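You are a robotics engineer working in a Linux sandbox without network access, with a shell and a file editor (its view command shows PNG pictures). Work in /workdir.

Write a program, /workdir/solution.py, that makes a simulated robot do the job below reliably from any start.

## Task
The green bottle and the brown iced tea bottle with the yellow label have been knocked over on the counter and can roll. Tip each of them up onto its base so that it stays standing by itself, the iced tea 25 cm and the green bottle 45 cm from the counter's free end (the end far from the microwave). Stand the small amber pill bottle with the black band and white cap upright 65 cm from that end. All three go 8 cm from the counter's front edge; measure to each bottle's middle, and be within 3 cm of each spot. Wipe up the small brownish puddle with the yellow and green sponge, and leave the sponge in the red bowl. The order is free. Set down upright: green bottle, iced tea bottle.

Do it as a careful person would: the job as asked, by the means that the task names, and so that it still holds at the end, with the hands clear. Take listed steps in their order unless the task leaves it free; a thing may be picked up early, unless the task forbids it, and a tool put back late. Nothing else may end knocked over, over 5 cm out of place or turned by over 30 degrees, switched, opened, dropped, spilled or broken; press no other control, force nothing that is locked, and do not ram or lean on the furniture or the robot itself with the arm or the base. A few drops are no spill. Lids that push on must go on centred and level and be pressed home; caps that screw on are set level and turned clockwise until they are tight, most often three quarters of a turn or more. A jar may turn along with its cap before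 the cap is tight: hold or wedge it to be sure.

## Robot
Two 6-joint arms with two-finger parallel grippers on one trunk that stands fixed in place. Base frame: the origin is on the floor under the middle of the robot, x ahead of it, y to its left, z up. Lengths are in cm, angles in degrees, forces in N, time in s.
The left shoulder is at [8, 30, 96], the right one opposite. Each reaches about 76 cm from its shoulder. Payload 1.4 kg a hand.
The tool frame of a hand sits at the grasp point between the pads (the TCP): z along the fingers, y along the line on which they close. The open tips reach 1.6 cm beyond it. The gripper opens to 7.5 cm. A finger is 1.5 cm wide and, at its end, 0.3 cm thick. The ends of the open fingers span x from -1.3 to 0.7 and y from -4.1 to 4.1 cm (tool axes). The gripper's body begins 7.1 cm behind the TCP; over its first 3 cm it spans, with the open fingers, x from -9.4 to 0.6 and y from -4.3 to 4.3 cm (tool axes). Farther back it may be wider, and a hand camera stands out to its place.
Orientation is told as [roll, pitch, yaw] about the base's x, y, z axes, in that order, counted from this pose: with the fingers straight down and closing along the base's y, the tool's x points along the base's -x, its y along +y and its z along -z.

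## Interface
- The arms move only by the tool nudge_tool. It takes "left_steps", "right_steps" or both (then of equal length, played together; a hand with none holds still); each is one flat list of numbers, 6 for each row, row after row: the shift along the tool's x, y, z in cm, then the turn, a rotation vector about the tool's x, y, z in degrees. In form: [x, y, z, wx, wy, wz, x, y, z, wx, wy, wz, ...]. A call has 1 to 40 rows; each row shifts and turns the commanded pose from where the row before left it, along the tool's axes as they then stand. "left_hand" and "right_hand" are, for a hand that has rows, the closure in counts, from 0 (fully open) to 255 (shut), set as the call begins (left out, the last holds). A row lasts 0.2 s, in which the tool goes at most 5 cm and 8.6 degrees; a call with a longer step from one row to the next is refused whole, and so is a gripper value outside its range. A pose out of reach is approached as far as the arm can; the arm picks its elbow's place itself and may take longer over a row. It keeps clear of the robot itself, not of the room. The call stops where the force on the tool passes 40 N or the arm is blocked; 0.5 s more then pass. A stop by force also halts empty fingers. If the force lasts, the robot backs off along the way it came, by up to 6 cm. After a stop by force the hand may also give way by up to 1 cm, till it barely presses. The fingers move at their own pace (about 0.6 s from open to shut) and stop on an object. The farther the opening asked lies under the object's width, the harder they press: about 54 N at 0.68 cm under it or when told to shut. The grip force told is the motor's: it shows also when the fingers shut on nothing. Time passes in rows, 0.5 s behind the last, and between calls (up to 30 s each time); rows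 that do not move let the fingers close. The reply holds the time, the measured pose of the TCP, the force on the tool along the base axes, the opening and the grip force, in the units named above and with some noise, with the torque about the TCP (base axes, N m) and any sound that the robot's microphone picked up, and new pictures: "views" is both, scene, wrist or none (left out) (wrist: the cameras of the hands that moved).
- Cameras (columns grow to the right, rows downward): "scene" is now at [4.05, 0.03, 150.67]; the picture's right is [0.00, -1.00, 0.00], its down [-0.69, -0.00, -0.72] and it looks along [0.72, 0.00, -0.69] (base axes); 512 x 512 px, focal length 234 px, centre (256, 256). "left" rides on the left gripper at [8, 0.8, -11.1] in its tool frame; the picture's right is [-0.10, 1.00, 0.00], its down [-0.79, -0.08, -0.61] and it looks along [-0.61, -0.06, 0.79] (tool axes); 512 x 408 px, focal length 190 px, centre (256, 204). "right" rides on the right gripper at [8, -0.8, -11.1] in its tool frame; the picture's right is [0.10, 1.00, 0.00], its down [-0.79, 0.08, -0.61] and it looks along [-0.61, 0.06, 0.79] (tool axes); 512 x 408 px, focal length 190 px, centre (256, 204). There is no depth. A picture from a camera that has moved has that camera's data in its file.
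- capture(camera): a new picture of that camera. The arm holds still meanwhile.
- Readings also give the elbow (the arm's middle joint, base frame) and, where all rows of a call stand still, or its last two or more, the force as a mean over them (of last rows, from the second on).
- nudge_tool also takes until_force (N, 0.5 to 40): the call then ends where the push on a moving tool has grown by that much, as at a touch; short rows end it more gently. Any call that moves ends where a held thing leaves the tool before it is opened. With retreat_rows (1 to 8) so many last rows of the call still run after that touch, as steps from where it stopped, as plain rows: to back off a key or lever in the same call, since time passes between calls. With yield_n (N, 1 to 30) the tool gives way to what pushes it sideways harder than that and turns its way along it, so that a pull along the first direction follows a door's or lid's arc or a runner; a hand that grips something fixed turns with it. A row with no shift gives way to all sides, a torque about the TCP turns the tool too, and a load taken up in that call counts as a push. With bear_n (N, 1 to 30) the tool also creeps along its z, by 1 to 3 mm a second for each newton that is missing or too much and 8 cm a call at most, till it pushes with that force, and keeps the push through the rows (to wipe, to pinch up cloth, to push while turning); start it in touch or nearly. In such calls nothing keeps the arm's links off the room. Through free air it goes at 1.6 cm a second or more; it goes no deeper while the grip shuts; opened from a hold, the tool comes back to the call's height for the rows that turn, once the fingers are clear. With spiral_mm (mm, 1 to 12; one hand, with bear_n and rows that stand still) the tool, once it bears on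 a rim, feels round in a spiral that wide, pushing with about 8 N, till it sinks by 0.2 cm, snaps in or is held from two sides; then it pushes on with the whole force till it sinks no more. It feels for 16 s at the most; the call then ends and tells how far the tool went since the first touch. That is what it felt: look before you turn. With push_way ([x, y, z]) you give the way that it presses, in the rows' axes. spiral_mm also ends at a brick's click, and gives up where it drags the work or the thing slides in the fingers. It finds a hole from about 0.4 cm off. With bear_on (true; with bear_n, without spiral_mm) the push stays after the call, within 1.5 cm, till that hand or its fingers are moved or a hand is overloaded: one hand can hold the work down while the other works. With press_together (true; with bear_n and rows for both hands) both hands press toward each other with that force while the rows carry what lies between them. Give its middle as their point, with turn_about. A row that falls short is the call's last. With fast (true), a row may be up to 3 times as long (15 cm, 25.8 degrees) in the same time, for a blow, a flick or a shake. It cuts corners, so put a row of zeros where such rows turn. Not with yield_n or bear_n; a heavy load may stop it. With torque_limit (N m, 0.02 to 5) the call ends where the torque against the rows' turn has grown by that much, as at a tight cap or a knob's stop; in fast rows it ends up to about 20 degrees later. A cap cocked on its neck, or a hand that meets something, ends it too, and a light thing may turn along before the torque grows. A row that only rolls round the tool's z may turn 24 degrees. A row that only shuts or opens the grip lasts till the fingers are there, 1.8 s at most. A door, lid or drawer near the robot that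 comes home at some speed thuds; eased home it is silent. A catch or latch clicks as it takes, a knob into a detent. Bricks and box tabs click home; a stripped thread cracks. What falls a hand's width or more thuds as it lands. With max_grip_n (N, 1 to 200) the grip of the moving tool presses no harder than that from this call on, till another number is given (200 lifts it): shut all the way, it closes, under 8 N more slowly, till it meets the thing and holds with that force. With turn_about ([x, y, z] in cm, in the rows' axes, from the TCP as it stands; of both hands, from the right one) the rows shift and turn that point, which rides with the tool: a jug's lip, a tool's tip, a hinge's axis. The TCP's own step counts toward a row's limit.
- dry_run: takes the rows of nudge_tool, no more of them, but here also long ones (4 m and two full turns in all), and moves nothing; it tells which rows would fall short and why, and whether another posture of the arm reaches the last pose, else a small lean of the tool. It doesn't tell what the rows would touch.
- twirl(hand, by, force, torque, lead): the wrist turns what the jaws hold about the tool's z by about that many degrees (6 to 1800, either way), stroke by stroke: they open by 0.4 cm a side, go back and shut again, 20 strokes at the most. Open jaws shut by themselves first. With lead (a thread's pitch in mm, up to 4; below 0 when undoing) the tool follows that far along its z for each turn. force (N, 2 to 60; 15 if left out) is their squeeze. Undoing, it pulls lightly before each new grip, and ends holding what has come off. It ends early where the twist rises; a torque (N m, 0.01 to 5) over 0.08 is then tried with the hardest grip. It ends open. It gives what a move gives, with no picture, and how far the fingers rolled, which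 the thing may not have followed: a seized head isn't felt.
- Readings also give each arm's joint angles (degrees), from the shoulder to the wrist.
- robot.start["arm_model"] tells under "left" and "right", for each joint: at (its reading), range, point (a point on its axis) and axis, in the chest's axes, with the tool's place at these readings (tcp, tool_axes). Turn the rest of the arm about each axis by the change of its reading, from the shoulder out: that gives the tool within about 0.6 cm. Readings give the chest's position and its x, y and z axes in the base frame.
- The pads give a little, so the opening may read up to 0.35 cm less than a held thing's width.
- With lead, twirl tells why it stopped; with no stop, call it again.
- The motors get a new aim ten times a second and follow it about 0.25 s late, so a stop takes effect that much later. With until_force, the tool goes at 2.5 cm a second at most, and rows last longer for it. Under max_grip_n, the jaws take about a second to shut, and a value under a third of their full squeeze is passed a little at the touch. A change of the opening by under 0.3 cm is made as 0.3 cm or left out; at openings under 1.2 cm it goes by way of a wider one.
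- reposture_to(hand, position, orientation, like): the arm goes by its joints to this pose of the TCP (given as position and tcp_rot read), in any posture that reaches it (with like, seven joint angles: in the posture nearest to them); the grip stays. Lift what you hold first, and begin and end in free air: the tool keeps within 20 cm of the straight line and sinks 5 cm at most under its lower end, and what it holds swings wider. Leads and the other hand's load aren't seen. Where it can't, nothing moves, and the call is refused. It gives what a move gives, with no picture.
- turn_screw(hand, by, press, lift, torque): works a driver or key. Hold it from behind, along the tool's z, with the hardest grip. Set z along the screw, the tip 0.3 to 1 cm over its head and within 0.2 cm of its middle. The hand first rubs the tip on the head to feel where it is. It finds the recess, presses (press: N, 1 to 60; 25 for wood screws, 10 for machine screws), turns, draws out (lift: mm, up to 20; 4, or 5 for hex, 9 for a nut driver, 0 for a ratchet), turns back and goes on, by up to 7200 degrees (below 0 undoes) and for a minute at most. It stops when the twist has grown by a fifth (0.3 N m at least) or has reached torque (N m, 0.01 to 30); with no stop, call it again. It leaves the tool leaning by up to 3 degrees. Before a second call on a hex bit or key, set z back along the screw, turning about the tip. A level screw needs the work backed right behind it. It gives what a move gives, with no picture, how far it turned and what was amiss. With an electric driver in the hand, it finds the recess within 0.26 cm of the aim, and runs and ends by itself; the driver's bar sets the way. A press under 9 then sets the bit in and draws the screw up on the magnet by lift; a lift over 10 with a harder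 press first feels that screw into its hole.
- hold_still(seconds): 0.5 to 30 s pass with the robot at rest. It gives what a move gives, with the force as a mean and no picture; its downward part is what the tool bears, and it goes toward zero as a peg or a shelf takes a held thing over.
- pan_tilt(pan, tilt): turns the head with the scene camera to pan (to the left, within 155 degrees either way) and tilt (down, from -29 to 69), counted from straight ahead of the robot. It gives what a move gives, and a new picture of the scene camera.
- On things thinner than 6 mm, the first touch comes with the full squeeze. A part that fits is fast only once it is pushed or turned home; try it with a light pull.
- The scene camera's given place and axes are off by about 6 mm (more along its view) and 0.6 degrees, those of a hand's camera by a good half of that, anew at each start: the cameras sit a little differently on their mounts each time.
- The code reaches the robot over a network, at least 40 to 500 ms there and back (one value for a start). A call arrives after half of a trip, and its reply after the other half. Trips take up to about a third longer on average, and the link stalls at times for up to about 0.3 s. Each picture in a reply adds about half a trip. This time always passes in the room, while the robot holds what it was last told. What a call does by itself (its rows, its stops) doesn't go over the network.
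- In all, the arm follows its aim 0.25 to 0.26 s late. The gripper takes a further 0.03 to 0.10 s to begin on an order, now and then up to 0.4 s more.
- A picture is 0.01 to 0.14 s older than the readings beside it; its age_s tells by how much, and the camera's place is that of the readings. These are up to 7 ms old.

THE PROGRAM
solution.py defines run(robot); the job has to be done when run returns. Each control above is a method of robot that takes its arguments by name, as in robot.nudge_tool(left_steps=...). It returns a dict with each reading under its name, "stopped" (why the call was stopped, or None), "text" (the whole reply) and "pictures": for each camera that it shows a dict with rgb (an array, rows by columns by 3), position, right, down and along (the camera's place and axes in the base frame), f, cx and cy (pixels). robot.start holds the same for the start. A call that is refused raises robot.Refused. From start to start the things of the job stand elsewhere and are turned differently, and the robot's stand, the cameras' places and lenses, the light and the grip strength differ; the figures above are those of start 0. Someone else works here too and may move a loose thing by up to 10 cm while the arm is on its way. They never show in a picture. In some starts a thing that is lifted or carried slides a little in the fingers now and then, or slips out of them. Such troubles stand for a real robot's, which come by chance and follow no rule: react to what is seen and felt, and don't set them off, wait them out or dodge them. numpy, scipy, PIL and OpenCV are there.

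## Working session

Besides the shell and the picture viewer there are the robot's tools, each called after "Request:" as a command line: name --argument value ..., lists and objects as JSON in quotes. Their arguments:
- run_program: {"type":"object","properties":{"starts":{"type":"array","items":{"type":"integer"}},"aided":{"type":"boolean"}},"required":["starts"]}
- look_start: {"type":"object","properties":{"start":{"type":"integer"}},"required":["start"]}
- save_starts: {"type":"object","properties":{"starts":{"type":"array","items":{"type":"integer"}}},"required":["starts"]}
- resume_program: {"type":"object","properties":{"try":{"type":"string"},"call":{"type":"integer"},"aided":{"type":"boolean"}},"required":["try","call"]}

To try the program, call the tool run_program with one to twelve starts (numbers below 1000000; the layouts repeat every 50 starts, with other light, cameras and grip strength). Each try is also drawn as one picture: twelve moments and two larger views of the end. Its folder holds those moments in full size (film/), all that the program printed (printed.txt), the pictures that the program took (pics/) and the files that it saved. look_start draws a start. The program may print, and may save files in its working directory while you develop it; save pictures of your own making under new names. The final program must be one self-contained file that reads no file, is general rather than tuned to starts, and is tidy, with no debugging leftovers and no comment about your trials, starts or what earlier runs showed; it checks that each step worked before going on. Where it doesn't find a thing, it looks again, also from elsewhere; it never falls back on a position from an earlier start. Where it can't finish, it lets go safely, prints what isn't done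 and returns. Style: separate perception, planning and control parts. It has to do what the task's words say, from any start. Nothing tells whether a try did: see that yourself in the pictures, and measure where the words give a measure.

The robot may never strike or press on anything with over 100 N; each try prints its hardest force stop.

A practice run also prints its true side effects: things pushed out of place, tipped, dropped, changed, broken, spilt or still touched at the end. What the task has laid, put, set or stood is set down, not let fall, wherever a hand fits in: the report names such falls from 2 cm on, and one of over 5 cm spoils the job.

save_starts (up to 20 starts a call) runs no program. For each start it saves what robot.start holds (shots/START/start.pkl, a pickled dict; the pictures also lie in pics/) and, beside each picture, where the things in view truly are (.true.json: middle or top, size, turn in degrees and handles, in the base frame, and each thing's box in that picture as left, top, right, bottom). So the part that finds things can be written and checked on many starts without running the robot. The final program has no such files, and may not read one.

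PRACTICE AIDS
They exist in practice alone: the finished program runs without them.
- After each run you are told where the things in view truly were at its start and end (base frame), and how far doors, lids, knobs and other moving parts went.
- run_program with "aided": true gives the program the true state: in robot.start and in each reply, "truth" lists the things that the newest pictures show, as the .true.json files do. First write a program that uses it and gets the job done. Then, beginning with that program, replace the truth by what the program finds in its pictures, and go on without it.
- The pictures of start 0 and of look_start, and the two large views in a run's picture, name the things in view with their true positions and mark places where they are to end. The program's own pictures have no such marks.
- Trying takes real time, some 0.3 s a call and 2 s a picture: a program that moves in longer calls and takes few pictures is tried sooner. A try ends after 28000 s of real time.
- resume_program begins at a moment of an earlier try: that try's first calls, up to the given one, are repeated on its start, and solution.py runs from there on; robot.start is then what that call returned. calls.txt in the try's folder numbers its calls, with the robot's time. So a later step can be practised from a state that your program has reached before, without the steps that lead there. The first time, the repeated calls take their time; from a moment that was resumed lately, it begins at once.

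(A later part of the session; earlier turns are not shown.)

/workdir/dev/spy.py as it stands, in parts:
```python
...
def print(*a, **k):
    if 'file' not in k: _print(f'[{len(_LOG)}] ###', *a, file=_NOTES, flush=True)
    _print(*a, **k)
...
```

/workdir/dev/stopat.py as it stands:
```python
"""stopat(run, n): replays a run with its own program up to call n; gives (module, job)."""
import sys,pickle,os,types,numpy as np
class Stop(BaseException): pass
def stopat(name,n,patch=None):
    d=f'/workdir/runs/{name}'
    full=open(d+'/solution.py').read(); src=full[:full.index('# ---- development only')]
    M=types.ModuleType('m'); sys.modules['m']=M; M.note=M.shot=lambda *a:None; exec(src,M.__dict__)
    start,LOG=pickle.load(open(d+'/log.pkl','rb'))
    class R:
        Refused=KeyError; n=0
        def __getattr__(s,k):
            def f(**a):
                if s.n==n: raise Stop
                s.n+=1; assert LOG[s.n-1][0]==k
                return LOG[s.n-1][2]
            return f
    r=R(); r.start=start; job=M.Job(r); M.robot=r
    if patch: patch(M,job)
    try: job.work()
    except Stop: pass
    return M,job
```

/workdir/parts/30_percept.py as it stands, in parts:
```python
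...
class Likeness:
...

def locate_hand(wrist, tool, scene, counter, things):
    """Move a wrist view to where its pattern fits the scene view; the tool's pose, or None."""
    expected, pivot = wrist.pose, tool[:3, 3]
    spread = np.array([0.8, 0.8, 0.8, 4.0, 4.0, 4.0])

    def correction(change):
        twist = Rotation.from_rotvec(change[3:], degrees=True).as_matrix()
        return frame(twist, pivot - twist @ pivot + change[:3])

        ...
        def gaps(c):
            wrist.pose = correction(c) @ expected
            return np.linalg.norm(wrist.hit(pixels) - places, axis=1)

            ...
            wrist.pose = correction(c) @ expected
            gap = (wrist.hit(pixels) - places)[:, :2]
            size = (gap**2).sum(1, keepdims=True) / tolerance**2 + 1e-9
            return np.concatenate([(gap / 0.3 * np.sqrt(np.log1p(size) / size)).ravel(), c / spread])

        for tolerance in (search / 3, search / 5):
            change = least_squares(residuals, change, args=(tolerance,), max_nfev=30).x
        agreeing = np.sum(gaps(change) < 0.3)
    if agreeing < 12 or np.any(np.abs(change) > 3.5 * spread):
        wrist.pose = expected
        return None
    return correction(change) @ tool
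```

```bash
cd /workdir/dev; export OMP_NUM_THREADS=1; cat > t_loc.py <<'EOF'
import sys,pickle,glob,os,types,numpy as np
from stopat import stopat
np.set_printoptions(precision=1,suppress=True,linewidth=200)
def patch(M,job):
    src=open('/workdir/parts/30_percept.py').read(); src=src[src.index('def locate_hand'):]
    src=src.replace("    if agreeing < 12","    STAT.append((agreeing,len(pixels),np.linalg.svd(places[gaps(change)<0.3]-places[gaps(change)<0.3].mean(0))[1][:2]/np.sqrt(agreeing) if agreeing>3 else None,change))\n    if agreeing < 12")
    M.STAT=[]; exec(src,M.__dict__)
for name in sys.argv[1:]:
    M,job=stopat(name,10,patch)
    print(name[4:],' | '.join(f'{a}/{n} {s} {np.linalg.norm(c[3:]):.1f}' for a,n,s,c in M.STAT),flush=True)
EOF
R=$(cd ../runs; ls -d 019_* 018_*); (python3 t_loc.py $(echo $R | cut -d' ' -f1-12) > /tmp/a.txt 2>&1 & python3 t_loc.py $(echo $R | cut -d' ' -f13-) > /tmp/b.txt 2>&1; wait); cat /tmp/a.txt /tmp/b.txt
```

```text
start247 61/62 [18.1  5.7] 6.5 | 5/6 [22.3  0.9] 1.3 | 100/103 [16.   6.7] 3.9
start255 65/65 [17.5  5.4] 3.9 | 20/20 [4.  2.5] 2.0 | 113/113 [14.4  6.7] 1.4
start275 62/63 [15.6  5. ] 2.2 | 21/21 [4.3 2.5] 1.7 | 103/107 [14.8  6.1] 1.7
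start280 82/83 [17.8  5.1] 2.6 | 21/21 [8.1 3.9] 4.2 | 108/108 [14.   6.7] 0.5
start283 59/59 [18.   5.2] 3.1 | 22/22 [4.1 2.8] 7.3 | 88/92 [14.   5.9] 3.5
start284 68/68 [16.7  6. ] 1.4 | 21/21 [7.4 3.4] 6.2 | 96/98 [15.9  6.1] 4.3
start287 48/48 [10.4  5.4] 2.3 | 7/7 [18.9  1. ] 3.5 | 99/100 [15.4  6.7] 2.6
start289 69/70 [16.7  4.7] 5.7 | 21/21 [4.3 2.5] 3.4 | 114/114 [14.5  6.6] 0.5
start291 62/62 [18.2  6.3] 2.6 | 6/7 [19.5  1.6] 0.8 | 103/104 [15.3  6.1] 0.9
start292 55/55 [14.5  4.9] 2.7 | 27/27 [4.1 3.3] 4.6 | 111/114 [16.2  6.7] 2.5
start297 67/67 [18.   5.8] 5.6 | 4/4 [18.  1.] 4.6 | 95/97 [15.4  6.4] 4.3
start299 46/50 [12.1  4.7] 5.7 | 7/7 [3.  1.5] 4.1 | 97/100 [14.7  6.3] 5.4
start105 58/59 [17.7  5.1] 3.8 | 22/22 [4.1 2.8] 2.1 | 129/129 [15.2  7.2] 1.1
start119 59/60 [13.7  4.9] 4.1 | 23/25 [4. 3.] 6.5 | 104/104 [15.3  5.9] 4.9
start121 87/88 [16.1  6.5] 4.3 | 13/13 [9.  2.4] 4.2 | 106/106 [14.   6.4] 3.1
start122 57/57 [15.8  5. ] 3.8 | 22/22 [4.2 2.6] 1.2 | 111/112 [15.6  6.5] 1.7
start132 100/100 [16.8  6.9] 2.8 | 28/28 [12.9  4.1] 2.1 | 110/111 [15.6  6.6] 0.4
start137 61/61 [11.5  5.6] 2.7 | 3/3 None 6.4 | 96/98 [15.1  6.6] 2.5
start141 46/47 [15.5  6.1] 2.3 | 10/10 [18.5  1.9] 1.6 | 110/110 [15.4  6.2] 0.8
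start142 56/57 [14.8  4.8] 2.6 | 30/30 [4.2 3.7] 4.9 | 112/114 [16.1  6.8] 3.0
start145 57/57 [18.1  5.5] 3.8 | 24/24 [4.1 3. ] 2.6 | 105/108 [14.   6.7] 2.3
start147 60/60 [17.1  5.8] 5.8 | 6/6 [21.7  1.2] 4.1 | 101/101 [16.5  6.9] 3.7
start149 48/52 [12.5  5.1] 4.7 | 11/11 [12.6  3. ] 5.4 | 100/102 [15.4  5.6] 5.3
start284 69/69 [16.6  6. ] 1.4 | 22/22 [7.2 3.4] 6.1 | 96/97 [15.9  6.1] 4.3
```

```bash
cd /workdir; ls; ls dev parts old; wc -l parts/*; cat dev/b.sh
```

```text
dev
old
parts
pics
runs
shots
solution.py
start0
view
dev:
b.sh
bowl.py
build.sh
common.py
edge.py
errfit.py
handpic.py
ik.py
jumps.py
kin.py
lat.py
mont.py
montage.py
n.sh
only_sponge.py
ortho.py
pics.py
prof.py
pud.py
reg.py
reg2.py
rep.py
replay.py
slip.py
spy.py
stats.py
stopat.py
stray.py
sub.py
t233.py
t284.py
t284b.py
t284c.py
t_bowl.py
t_c.py
t_c2.py
t_cover.py
t_first.py
t_grey.py
t_grips.py
t_hand.py
t_kin.py
t_loc.py
t_pic.py
t_plan.py
t_plan2.py
t_reg.py
t_scene.py
t_settle.py
t_sight.py
t_track.py
tips.py
w284.py
x2.py
x3.py
x4.py

old:
50_control_a.py
parts_a
parts_ctx3
parts_ctx4
parts_ctx5
parts_ctx6
parts_ctx7

parts:
00_head.py
10_geom.py
20_world.py
30_percept.py
40_plan.py
50_control.py
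60_job.py
   13 parts/00_head.py
  229 parts/10_geom.py
  191 parts/20_world.py
  532 parts/30_percept.py
  398 parts/40_plan.py
  154 parts/50_control.py
  329 parts/60_job.py
 1846 total
#!/bin/bash
cd /workdir; cat parts/*.py dev/spy.py "$@" > solution.py; python3 -c "import solution"
```

```bash
cd /workdir; cat parts/00_head* parts/10_geom* parts/20_world*
```

```text
"""Stand three bottles on their spots, wipe up the puddle, leave the sponge in the bowl.

Lengths are in cm. Poses are 4x4 matrices in the base frame.
"""
from dataclasses import dataclass, field, replace
from functools import cache
from itertools import product

import cv2
import numpy as np
from scipy.optimize import least_squares, minimize
from scipy.spatial.transform import Rotation


# ======================================================================================
# Geometry and kinematics
# ======================================================================================

UP = np.array([0.0, 0.0, 1.0])
SIDES = ("left", "right")
FINGERS_DOWN = np.diag([-1.0, 1.0, -1.0])


def unit(v):
    v = np.asarray(v, float)
    return v / np.maximum(np.linalg.norm(v, axis=-1, keepdims=True), 1e-9)


def heading(degrees):
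    a = np.radians(degrees)
    return np.stack([np.cos(a), np.sin(a), np.zeros_like(a)], -1)


def level_distance(a, b):
    return np.linalg.norm((a - b)[..., :2], axis=-1)


def angle_between(a, b):
    return np.degrees(np.arccos(np.clip(np.dot(unit(a), unit(b)), -1, 1)))


def turn(axes, degrees):
    return Rotation.from_euler(axes, degrees, degrees=True).as_matrix()


def bearing(vector):
    return np.degrees(np.arctan2(vector[..., 1], vector[..., 0]))


def spin(vectors):
    """Rotation matrices for any array of rotation vectors in degrees."""
    vectors = np.nan_to_num(vectors)
    matrices = Rotation.from_rotvec(vectors.reshape(-1, 3), degrees=True).as_matrix()
    return matrices.reshape(vectors.shape + (3,))


def twist_of(rotation):
    return Rotation.from_matrix(rotation).as_rotvec(degrees=True)


def frame(rotation=np.eye(3), position=(0, 0, 0)):
    rotation, position = np.asarray(rotation, float), np.asarray(position, float)
    pose = np.zeros(np.broadcast_shapes(rotation.shape[:-2], position.shape[:-1]) + (4, 4))
    pose[..., :3, :3], pose[..., :3, 3], pose[..., 3, 3] = rotation, position, 1
    return pose


def axis_frame(axis, position):
    """A frame with its z along the axis and its y level."""
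    z = unit(axis)
    y = unit(np.cross(z, UP)) if abs(z[2]) < 0.9 else unit(np.cross(z, [1.0, 0, 0]))
    return frame(np.stack([np.cross(y, z), y, z], -1), position)


def shifted(pose, offset):
    return frame(position=offset) @ pose


def backed(pose, distance):
    """The tool pose drawn back along its fingers."""
    return pose @ frame(position=(0, 0, -distance))


def transform(pose, points):
    return points @ np.swapaxes(pose[..., :3, :3], -1, -2) + pose[..., None, :3, 3]


def pose_gap(a, b):
    """Distance in cm and in degrees between two poses."""
    return np.linalg.norm(a[:3, 3] - b[:3, 3]), np.linalg.norm(twist_of(a[:3, :3].T @ b[:3, :3]))


def close(a, b, distance, twist):
    return np.all(np.less(pose_gap(a, b), (distance, twist)))


def line(a, b, step=1.0):
    """Poses on the straight way from a to b, both included."""
    distance, twist = pose_gap(a, b)
    t = np.linspace(0, 1, int(max(distance, twist / 2.5) / step) + 2)[:, None]
    return frame(a[:3, :3] @ spin(t * twist_of(a[:3, :3].T @ b[:3, :3])),
                 a[:3, 3] + t * (b[:3, 3] - a[:3, 3]))


class Kinematics:
    """Closed-form model of one arm; joint angles in degrees, any number of poses at once."""

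    SHOULDER, UPPER, BEND, LOWER, WRIST = 2.0, 26.4, 6.0, 24.5, 7.4
    FOREARM, CRANK = np.hypot(LOWER, BEND), np.arctan2(BEND, LOWER)
    TOOL = np.array([4.4, 0.0, 16.63])
    LOW = np.array([-148.0, -88.0, 26.0, -88.0, 2.0, -118.0])
    HIGH = np.array([173.0, 118.0, 175.0, 88.0, 178.0, 118.0])

    def __init__(self, side):
        self.side, self.sign = side, 1 if side == "left" else -1
        self.base = np.array([6.0, 30.0 * self.sign, 96.0])

    def forward(self, joints):
        """Tool pose, and the places of shoulder, elbow, the forearm's bend and two wrist joints."""
        q = np.radians(joints)
        azimuth = -self.sign * q[..., 0]
        out = heading(np.degrees(azimuth))

        def direction(elevation):
            return out * np.cos(elevation)[..., None] + UP * np.sin(elevation)[..., None]

        forearm = np.pi / 2 - q[..., 1] - q[..., 2]
        pitch = q[..., 3] - forearm
        shoulder = self.base + self.SHOULDER * out
        elbow = shoulder + self.UPPER * direction(np.pi / 2 - q[..., 1])
        bend = elbow + self.BEND * direction(forearm + np.pi / 2)
        wrist = bend + self.LOWER * direction(forearm)
        hand = wrist + self.WRIST * direction(-pitch)
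        yaw = (self.sign * (q[..., 4] - np.pi / 2))[..., None]
        roll = (-self.sign * q[..., 5])[..., None]
        z = np.cos(yaw) * direction(-pitch) + np.sin(yaw) * np.cross(UP, out)
        unrolled = direction(-pitch - np.pi / 2)
        x = np.cos(roll) * unrolled + np.sin(roll) * np.cross(z, unrolled)
        rotation = np.stack([x, np.cross(z, x), z], -1)
        return (frame(rotation, hand + rotation @ self.TOOL),
                np.stack([shoulder, elbow, bend, wrist, hand], -2))

    def inverse(self, pose):
        """Joint angles for a tool pose; NaN where it is too far or too near."""
        x, z = pose[..., :3, 0], pose[..., :3, 2]
        hand = pose[..., :3, 3] - pose[..., :3, :3] @ self.TOOL - self.base
        azimuth = np.arctan2(hand[..., 1], hand[..., 0])
        out = heading(np.degrees(azimuth))
        yaw = np.arcsin(np.clip((z * np.cross(UP, out)).sum(-1), -1, 1))
        pitch = np.arctan2(-z[..., 2], (z * out).sum(-1))
        reach = (hand * out).sum(-1) - self.SHOULDER - self.WRIST * np.cos(pitch)
        rise = hand[..., 2] + self.WRIST * np.sin(pitch)
        span, a, b = np.hypot(reach, rise), self.UPPER, self.FOREARM
        with np.errstate(invalid="ignore"):
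            upper = np.arctan2(rise, reach) + np.arccos((a * a + span**2 - b * b) / (2 * a * span))
            bend = np.pi - np.arccos((a * a + b * b - span**2) / (2 * a * b)) + self.CRANK
        unrolled = -np.sin(pitch)[..., None] * out - np.cos(pitch)[..., None] * UP
        roll = np.arctan2((x * np.cross(z, unrolled)).sum(-1), (x * unrolled).sum(-1))
        return np.degrees(np.stack([-self.sign * azimuth, np.pi / 2 - upper, bend,
                                    pitch + upper - bend, np.pi / 2 + self.sign * yaw,
                                    -self.sign * roll], -1))

    def margin(self, joints):
        """Degrees left to the nearest joint limit."""
        room = np.minimum(joints - self.LOW, self.HIGH - joints).min(-1)
        return np.nan_to_num(room, nan=-99.0)


class Arm(Kinematics):
    """The kinematics, corrected by what pictures have shown of the readings' error.

    The real hand is turned and shifted against the readings by amounts that ride partly
    with the arm's upright plane and partly with the tool.
    """

    def __init__(self, side):
        super().__init__(side)
        self.error, self.doubt = np.zeros((6, 2)), np.eye(6)

    def carriers(self, read):
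        out = unit((read[..., :3, 3] - read[..., :3, :3] @ self.TOOL - self.base) * [1, 1, 0])
        plane = np.stack([out, np.cross(UP, out), np.broadcast_to(UP, out.shape)], -1)
        return np.concatenate([plane, read[..., :3, :3]], -1)

    def corrected(self, pose, read, sign):
        error = sign * self.carriers(read) @ self.error
        return frame(spin(error[..., 0]) @ pose[..., :3, :3], pose[..., :3, 3] + error[..., 1])

    def pose(self, joints):
        read = self.forward(joints)[0]
        return self.corrected(read, read, 1)

    def as_read(self, pose):
        read = pose
        for _ in range(3):
            read = self.corrected(pose, read, -1)
        return read

    def joints(self, pose):
        return self.inverse(self.as_read(pose))

    def learn(self, joints, seen):
        """A Kalman step that makes the model fit the pose in which the hand was seen."""
        read = self.forward(joints)[0]
        carriers, doubt = self.carriers(read), self.doubt + 0.04 * np.eye(6)
        gap = np.stack([twist_of(seen[:3, :3] @ read[:3, :3].T), seen[:3, 3] - read[:3, 3]], 1)
        gain = doubt @ carriers.T @ np.linalg.inv(carriers @ doubt @ carriers.T + 0.01 * np.eye(3))
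        self.error = self.error + gain @ (gap - carriers @ self.error)
        self.doubt = doubt - gain @ carriers @ doubt

    def hand_spheres(self, opening):
        """Spheres (x, y, z, radius) in the tool frame: each finger, rack, motor, camera."""
        x, z, radius = np.transpose([
            (0.4, 1.3, 0.3), (-1.0, 1.3, 0.3), (0.2, -0.4, 0.5), (-1.9, -0.4, 0.5),
            (0.0, -2.2, 0.7), (-3.3, -2.4, 0.7), (-0.3, -4.0, 1.0), (-2.6, -4.2, 1.0),
            (-4.8, -4.4, 0.9), (-0.5, -5.8, 1.2), (-4.0, -6.0, 1.2), (-7.8, -6.3, 1.2)])
        fingers = [np.stack([x, sign * (opening / 2 + radius), z, radius], 1) for sign in (-1, 1)]
        rack = np.array([(x, y, -8.2, 1.7) for x in (-1.1, -4.4, -7.7) for y in (-3.3, 0, 3.3)])
        motor = np.array([(-4.4, 0, -11.5, 3.2), (-4.4, 0, -14.0, 3.2)])
        y = 0.8 * self.sign
        camera = np.array([(0.5, 0, -12, 1.0), (2.8, y / 2, -11.8, 1.0), (5.2, y, -11.5, 1.0),
                           (8.0, y, -11.1, 2.0)])
        return fingers + [rack, motor, camera]

    def link_spheres(self, joints):
        """Spheres (x, y, z, radius) in the base frame: upper arm, forearm, wrist."""
        shoulder, elbow, bend, wrist, hand = np.moveaxis(self.forward(joints)[1], -2, 0)
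        sideways = np.cross(UP, unit((shoulder - self.base) * [1, 1, 0]))
        yaw_motor = hand + 5.5 * np.cross(unit(hand - wrist), sideways)

        def chain(points, radius):
            points = np.stack(points, -2)
            return np.concatenate([points, np.full_like(points[..., :1], radius)], -1)

        return [chain([shoulder + t * (elbow - shoulder) for t in (0.1, 0.4, 0.7, 1.0)], 5.5),
                chain([elbow] + [bend + t * (wrist - bend) for t in (0, 0.25, 0.5, 0.75, 1.0)], 4.8),
                chain([hand, yaw_motor], 4.0)]


def placed(pose, spheres):
    centres = transform(pose, spheres[:, :3])
    return np.concatenate([centres, np.broadcast_to(spheres[:, 3:], centres[..., :1].shape)], -1)

# ======================================================================================
# The things and the room
# ======================================================================================

COUNTER_TOP = 92.5
COUNTER_DEPTH = 68.0
FULL_OPENING = 7.5
FROM_FRONT_EDGE = 8.0
SPOT_TOLERANCE = 1.7


def band(low, high, low_radius, high_radius=None):
    """Outline points of a slice of a round thing."""
    ring = heading(np.arange(0.0, 360.0, 18.0))
    return np.vstack([ring * low_radius + UP * low, ring * (high_radius or low_radius) + UP * high])


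def slab(low, high):
    """Outline points of a layer of the sponge, whose corners are rounded."""
    outline = [(4.5, 2.4), (4.3, 2.8), (3.9, 3.0)]
    return np.array([(x * sx, y * sy, z) for (x, y), sx, sy, z
                     in product(outline, (-1, 1), (-1, 1), (low, high))])


@dataclass(frozen=True, eq=False)
class Kind:
    """What a thing looks like. Its frame lies in its base, with z toward its top."""

    name: str
    parts: tuple            # (colour or None for any, outline points) of convex parts
    tubes: tuple            # (low, high, inner radius, outer radius) of what can be bumped
    marker: tuple = ()      # a colour that gives the thing away, and its height over the base
    width: float = 0.0      # where it is gripped
    hold: float = 0.0       # height of the grip over its base
    from_end: float = 0.0   # a bottle's spot, from the counter's free end
    core: tuple = (0, 0)    # half length and width of a box that the tubes are wrapped round

    @property
    def height(self):
        return self.tubes[-1][1]

    @property
    def outline(self):
        return np.vstack([points for _, points in self.parts])

    @property
    def spheres(self):
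        """Outline points, and balls along the axis that fill the gaps between them."""
        core = [(0, 0, z, min(outer, z, self.height - z)) for low, high, _, outer in self.tubes
                for z in np.arange(low + 1.5, high, 2.5)]
        points = self.outline[::1 if len(self.outline) < 50 else 3]
        return np.vstack([np.pad(points, ((0, 0), (0, 1))), core])


TEA = Kind("iced tea bottle",
           ((None, band(0, 4.0, 3.2, 3.3)), ("label", band(4.0, 11.55, 3.33)),
            (None, band(11.55, 16.9, 3.3, 1.9)), (None, band(16.9, 18.45, 1.8)),
            ("teal", band(18.45, 20.5, 2.05))),
           ((0, 14.5, None, 3.3), (14.5, 20.6, None, 2.3)), ("teal", 19.5), 6.6, 9.0, 25.0)
GREEN = Kind("green bottle",
             (("green", np.vstack([band(0, 0.9, 2.1, 2.7), band(0.9, 9, 2.7)])),
              ("green", np.vstack([band(9, 10.6, 2.7, 2.3), band(10.6, 13.1, 2.3, 1.3)])),
              ("green", band(13.1, 15.3, 1.55))),
             ((0, 11, None, 2.7), (11, 15.3, None, 1.8)), ("green", 6.5), 5.4, 6.8, 45.0)
PILLS = Kind("pill bottle",
             (("pills", band(0, 6.2, 2.35)), ("black", band(6.2, 10.5, 2.35)),
              (None, band(10.5, 12.3, 2.5, 2.7)), ("white", band(12.3, 12.4, 2.7))),
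             ((0, 11, None, 2.35), (11, 12.4, None, 2.7)), ("white", 11.8), 4.7, 7.5, 65.0)
SPONGE = Kind("sponge", (("yellow", slab(0, 2.4)), ("scourer", slab(2.4, 3.1))),
              ((0, 3.1, None, 0.6),), ("sponge", 1.55), 6.0, 2.2, core=(3.9, 2.4))
BOWL = Kind("red bowl",
            (("bowl", np.vstack([band(0, 1.8, 3.5, 5.2), band(3.8, 5.9, 6.3, 7.0)])),),
            ((0, 0.7, None, 4.4), (0.7, 1.8, 3.9, 5.2), (1.8, 3.0, 5.0, 5.9),
             (3.0, 4.4, 5.7, 6.5), (4.4, 5.9, 6.3, 7.0)), ("bowl", 3.0))
BOTTLES = (GREEN, TEA, PILLS)
KINDS = BOTTLES + (SPONGE, BOWL)


@dataclass(eq=False)
class Thing:
    kind: Kind
    pose: np.ndarray

    @property
    def axis(self):
        return self.pose[:3, 2]

    @property
    def middle(self):
        return self.pose[:3, 3] + self.axis * self.kind.height / 2

    @property
    def upright(self):
        return self.axis[2] > 0.9

    @property
    def tall(self):
        return self.upright and self.kind in BOTTLES

    @property
    def on_edge(self):
        return self.kind is SPONGE and abs(self.axis[2]) < 0.5

    def moved(self, change):
        return Thing(self.kind, change @ self.pose)

    def distance(self, points):
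        """Distance of points from the surface, negative inside."""
        local = (points - self.pose[:3, 3]) @ self.pose[:3, :3]
        x, y = (np.maximum(np.abs(local[..., i]) - self.kind.core[i], 0) for i in (0, 1))
        along, radius = local[..., 2], np.hypot(x, y)
        nearest = np.inf
        for low, high, inner, outer in self.kind.tubes:
            a = np.maximum(low - along, along - high)
            b = radius - outer if inner is None else np.maximum(inner - radius, radius - outer)
            gap = np.hypot(np.maximum(a, 0), np.maximum(b, 0)) + np.minimum(np.maximum(a, b), 0)
            nearest = np.minimum(nearest, gap)
        return nearest


def standing(kind, place, yaw=0.0):
    return Thing(kind, frame(turn("z", yaw), [place[0], place[1], COUNTER_TOP]))


def lying(kind, middle, yaw):
    axis = heading(float(yaw))
    centre = np.array([middle[0], middle[1], COUNTER_TOP + kind.width / 2])
    return Thing(kind, axis_frame(axis, centre - axis * kind.height / 2))


def resting(kind, rotation):
    """A thing that is turned in some way and touches the counter with its lowest point."""
    return Thing(kind, frame(rotation, (COUNTER_TOP - (kind.outline @ rotation[2]).min()) * UP))


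def cylinder(place, radius, height):
    """Something that only has to be kept clear of."""
    return standing(Kind("obstacle", ((None, band(0, height, radius)),), ((0, height, None, radius),)), place)


@dataclass
class Counter:
    """The counter's frame: x from the front edge to the wall, y from the free end."""

    pose: np.ndarray

    def point(self, depth, from_end):
        return self.pose[:3, :3] @ [depth, from_end, 0.0] + self.pose[:3, 3]

    def local(self, points):
        return (points - self.pose[:3, 3]) @ self.pose[:3, :3]

    def spot(self, kind):
        return self.point(FROM_FRONT_EDGE, kind.from_end)

    def inset(self, points):
        """How far points lie inside the outline of the top."""
        x, y, _ = np.moveaxis(self.local(points), -1, 0)
        return np.minimum(np.minimum(x, y), COUNTER_DEPTH - x)

    def distance(self, points):
        x, y, z = np.moveaxis(self.local(points), -1, 0)
        handles = np.where(z < -6, 2.0, 0.0)
        gaps = np.stack([-x - handles, -y, z])
        block = np.linalg.norm(np.maximum(gaps, 0), axis=0) + np.minimum(gaps.max(0), 0)
        return np.minimum(block, COUNTER_DEPTH - x)


@dataclass
class World:
    """What is known of the counter, in the frame of the scene view that showed it."""

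    view: "View"
    counter: Counter
    things: dict
    clutter: list
    puddle: np.ndarray = None

    def others(self, *kinds):
        return [thing for kind, thing in self.things.items() if kind not in kinds] + self.clutter

    def on_spot(self, kind):
        bottle = self.things.get(kind)
        return bool(bottle) and bottle.upright and level_distance(
            bottle.middle, self.counter.spot(kind)) < SPOT_TOLERANCE

    @property
    def sponge_in_bowl(self):
        sponge, bowl = self.things.get(SPONGE), self.things.get(BOWL)
        return bool(sponge and bowl) and level_distance(sponge.middle, bowl.middle) < 4
```

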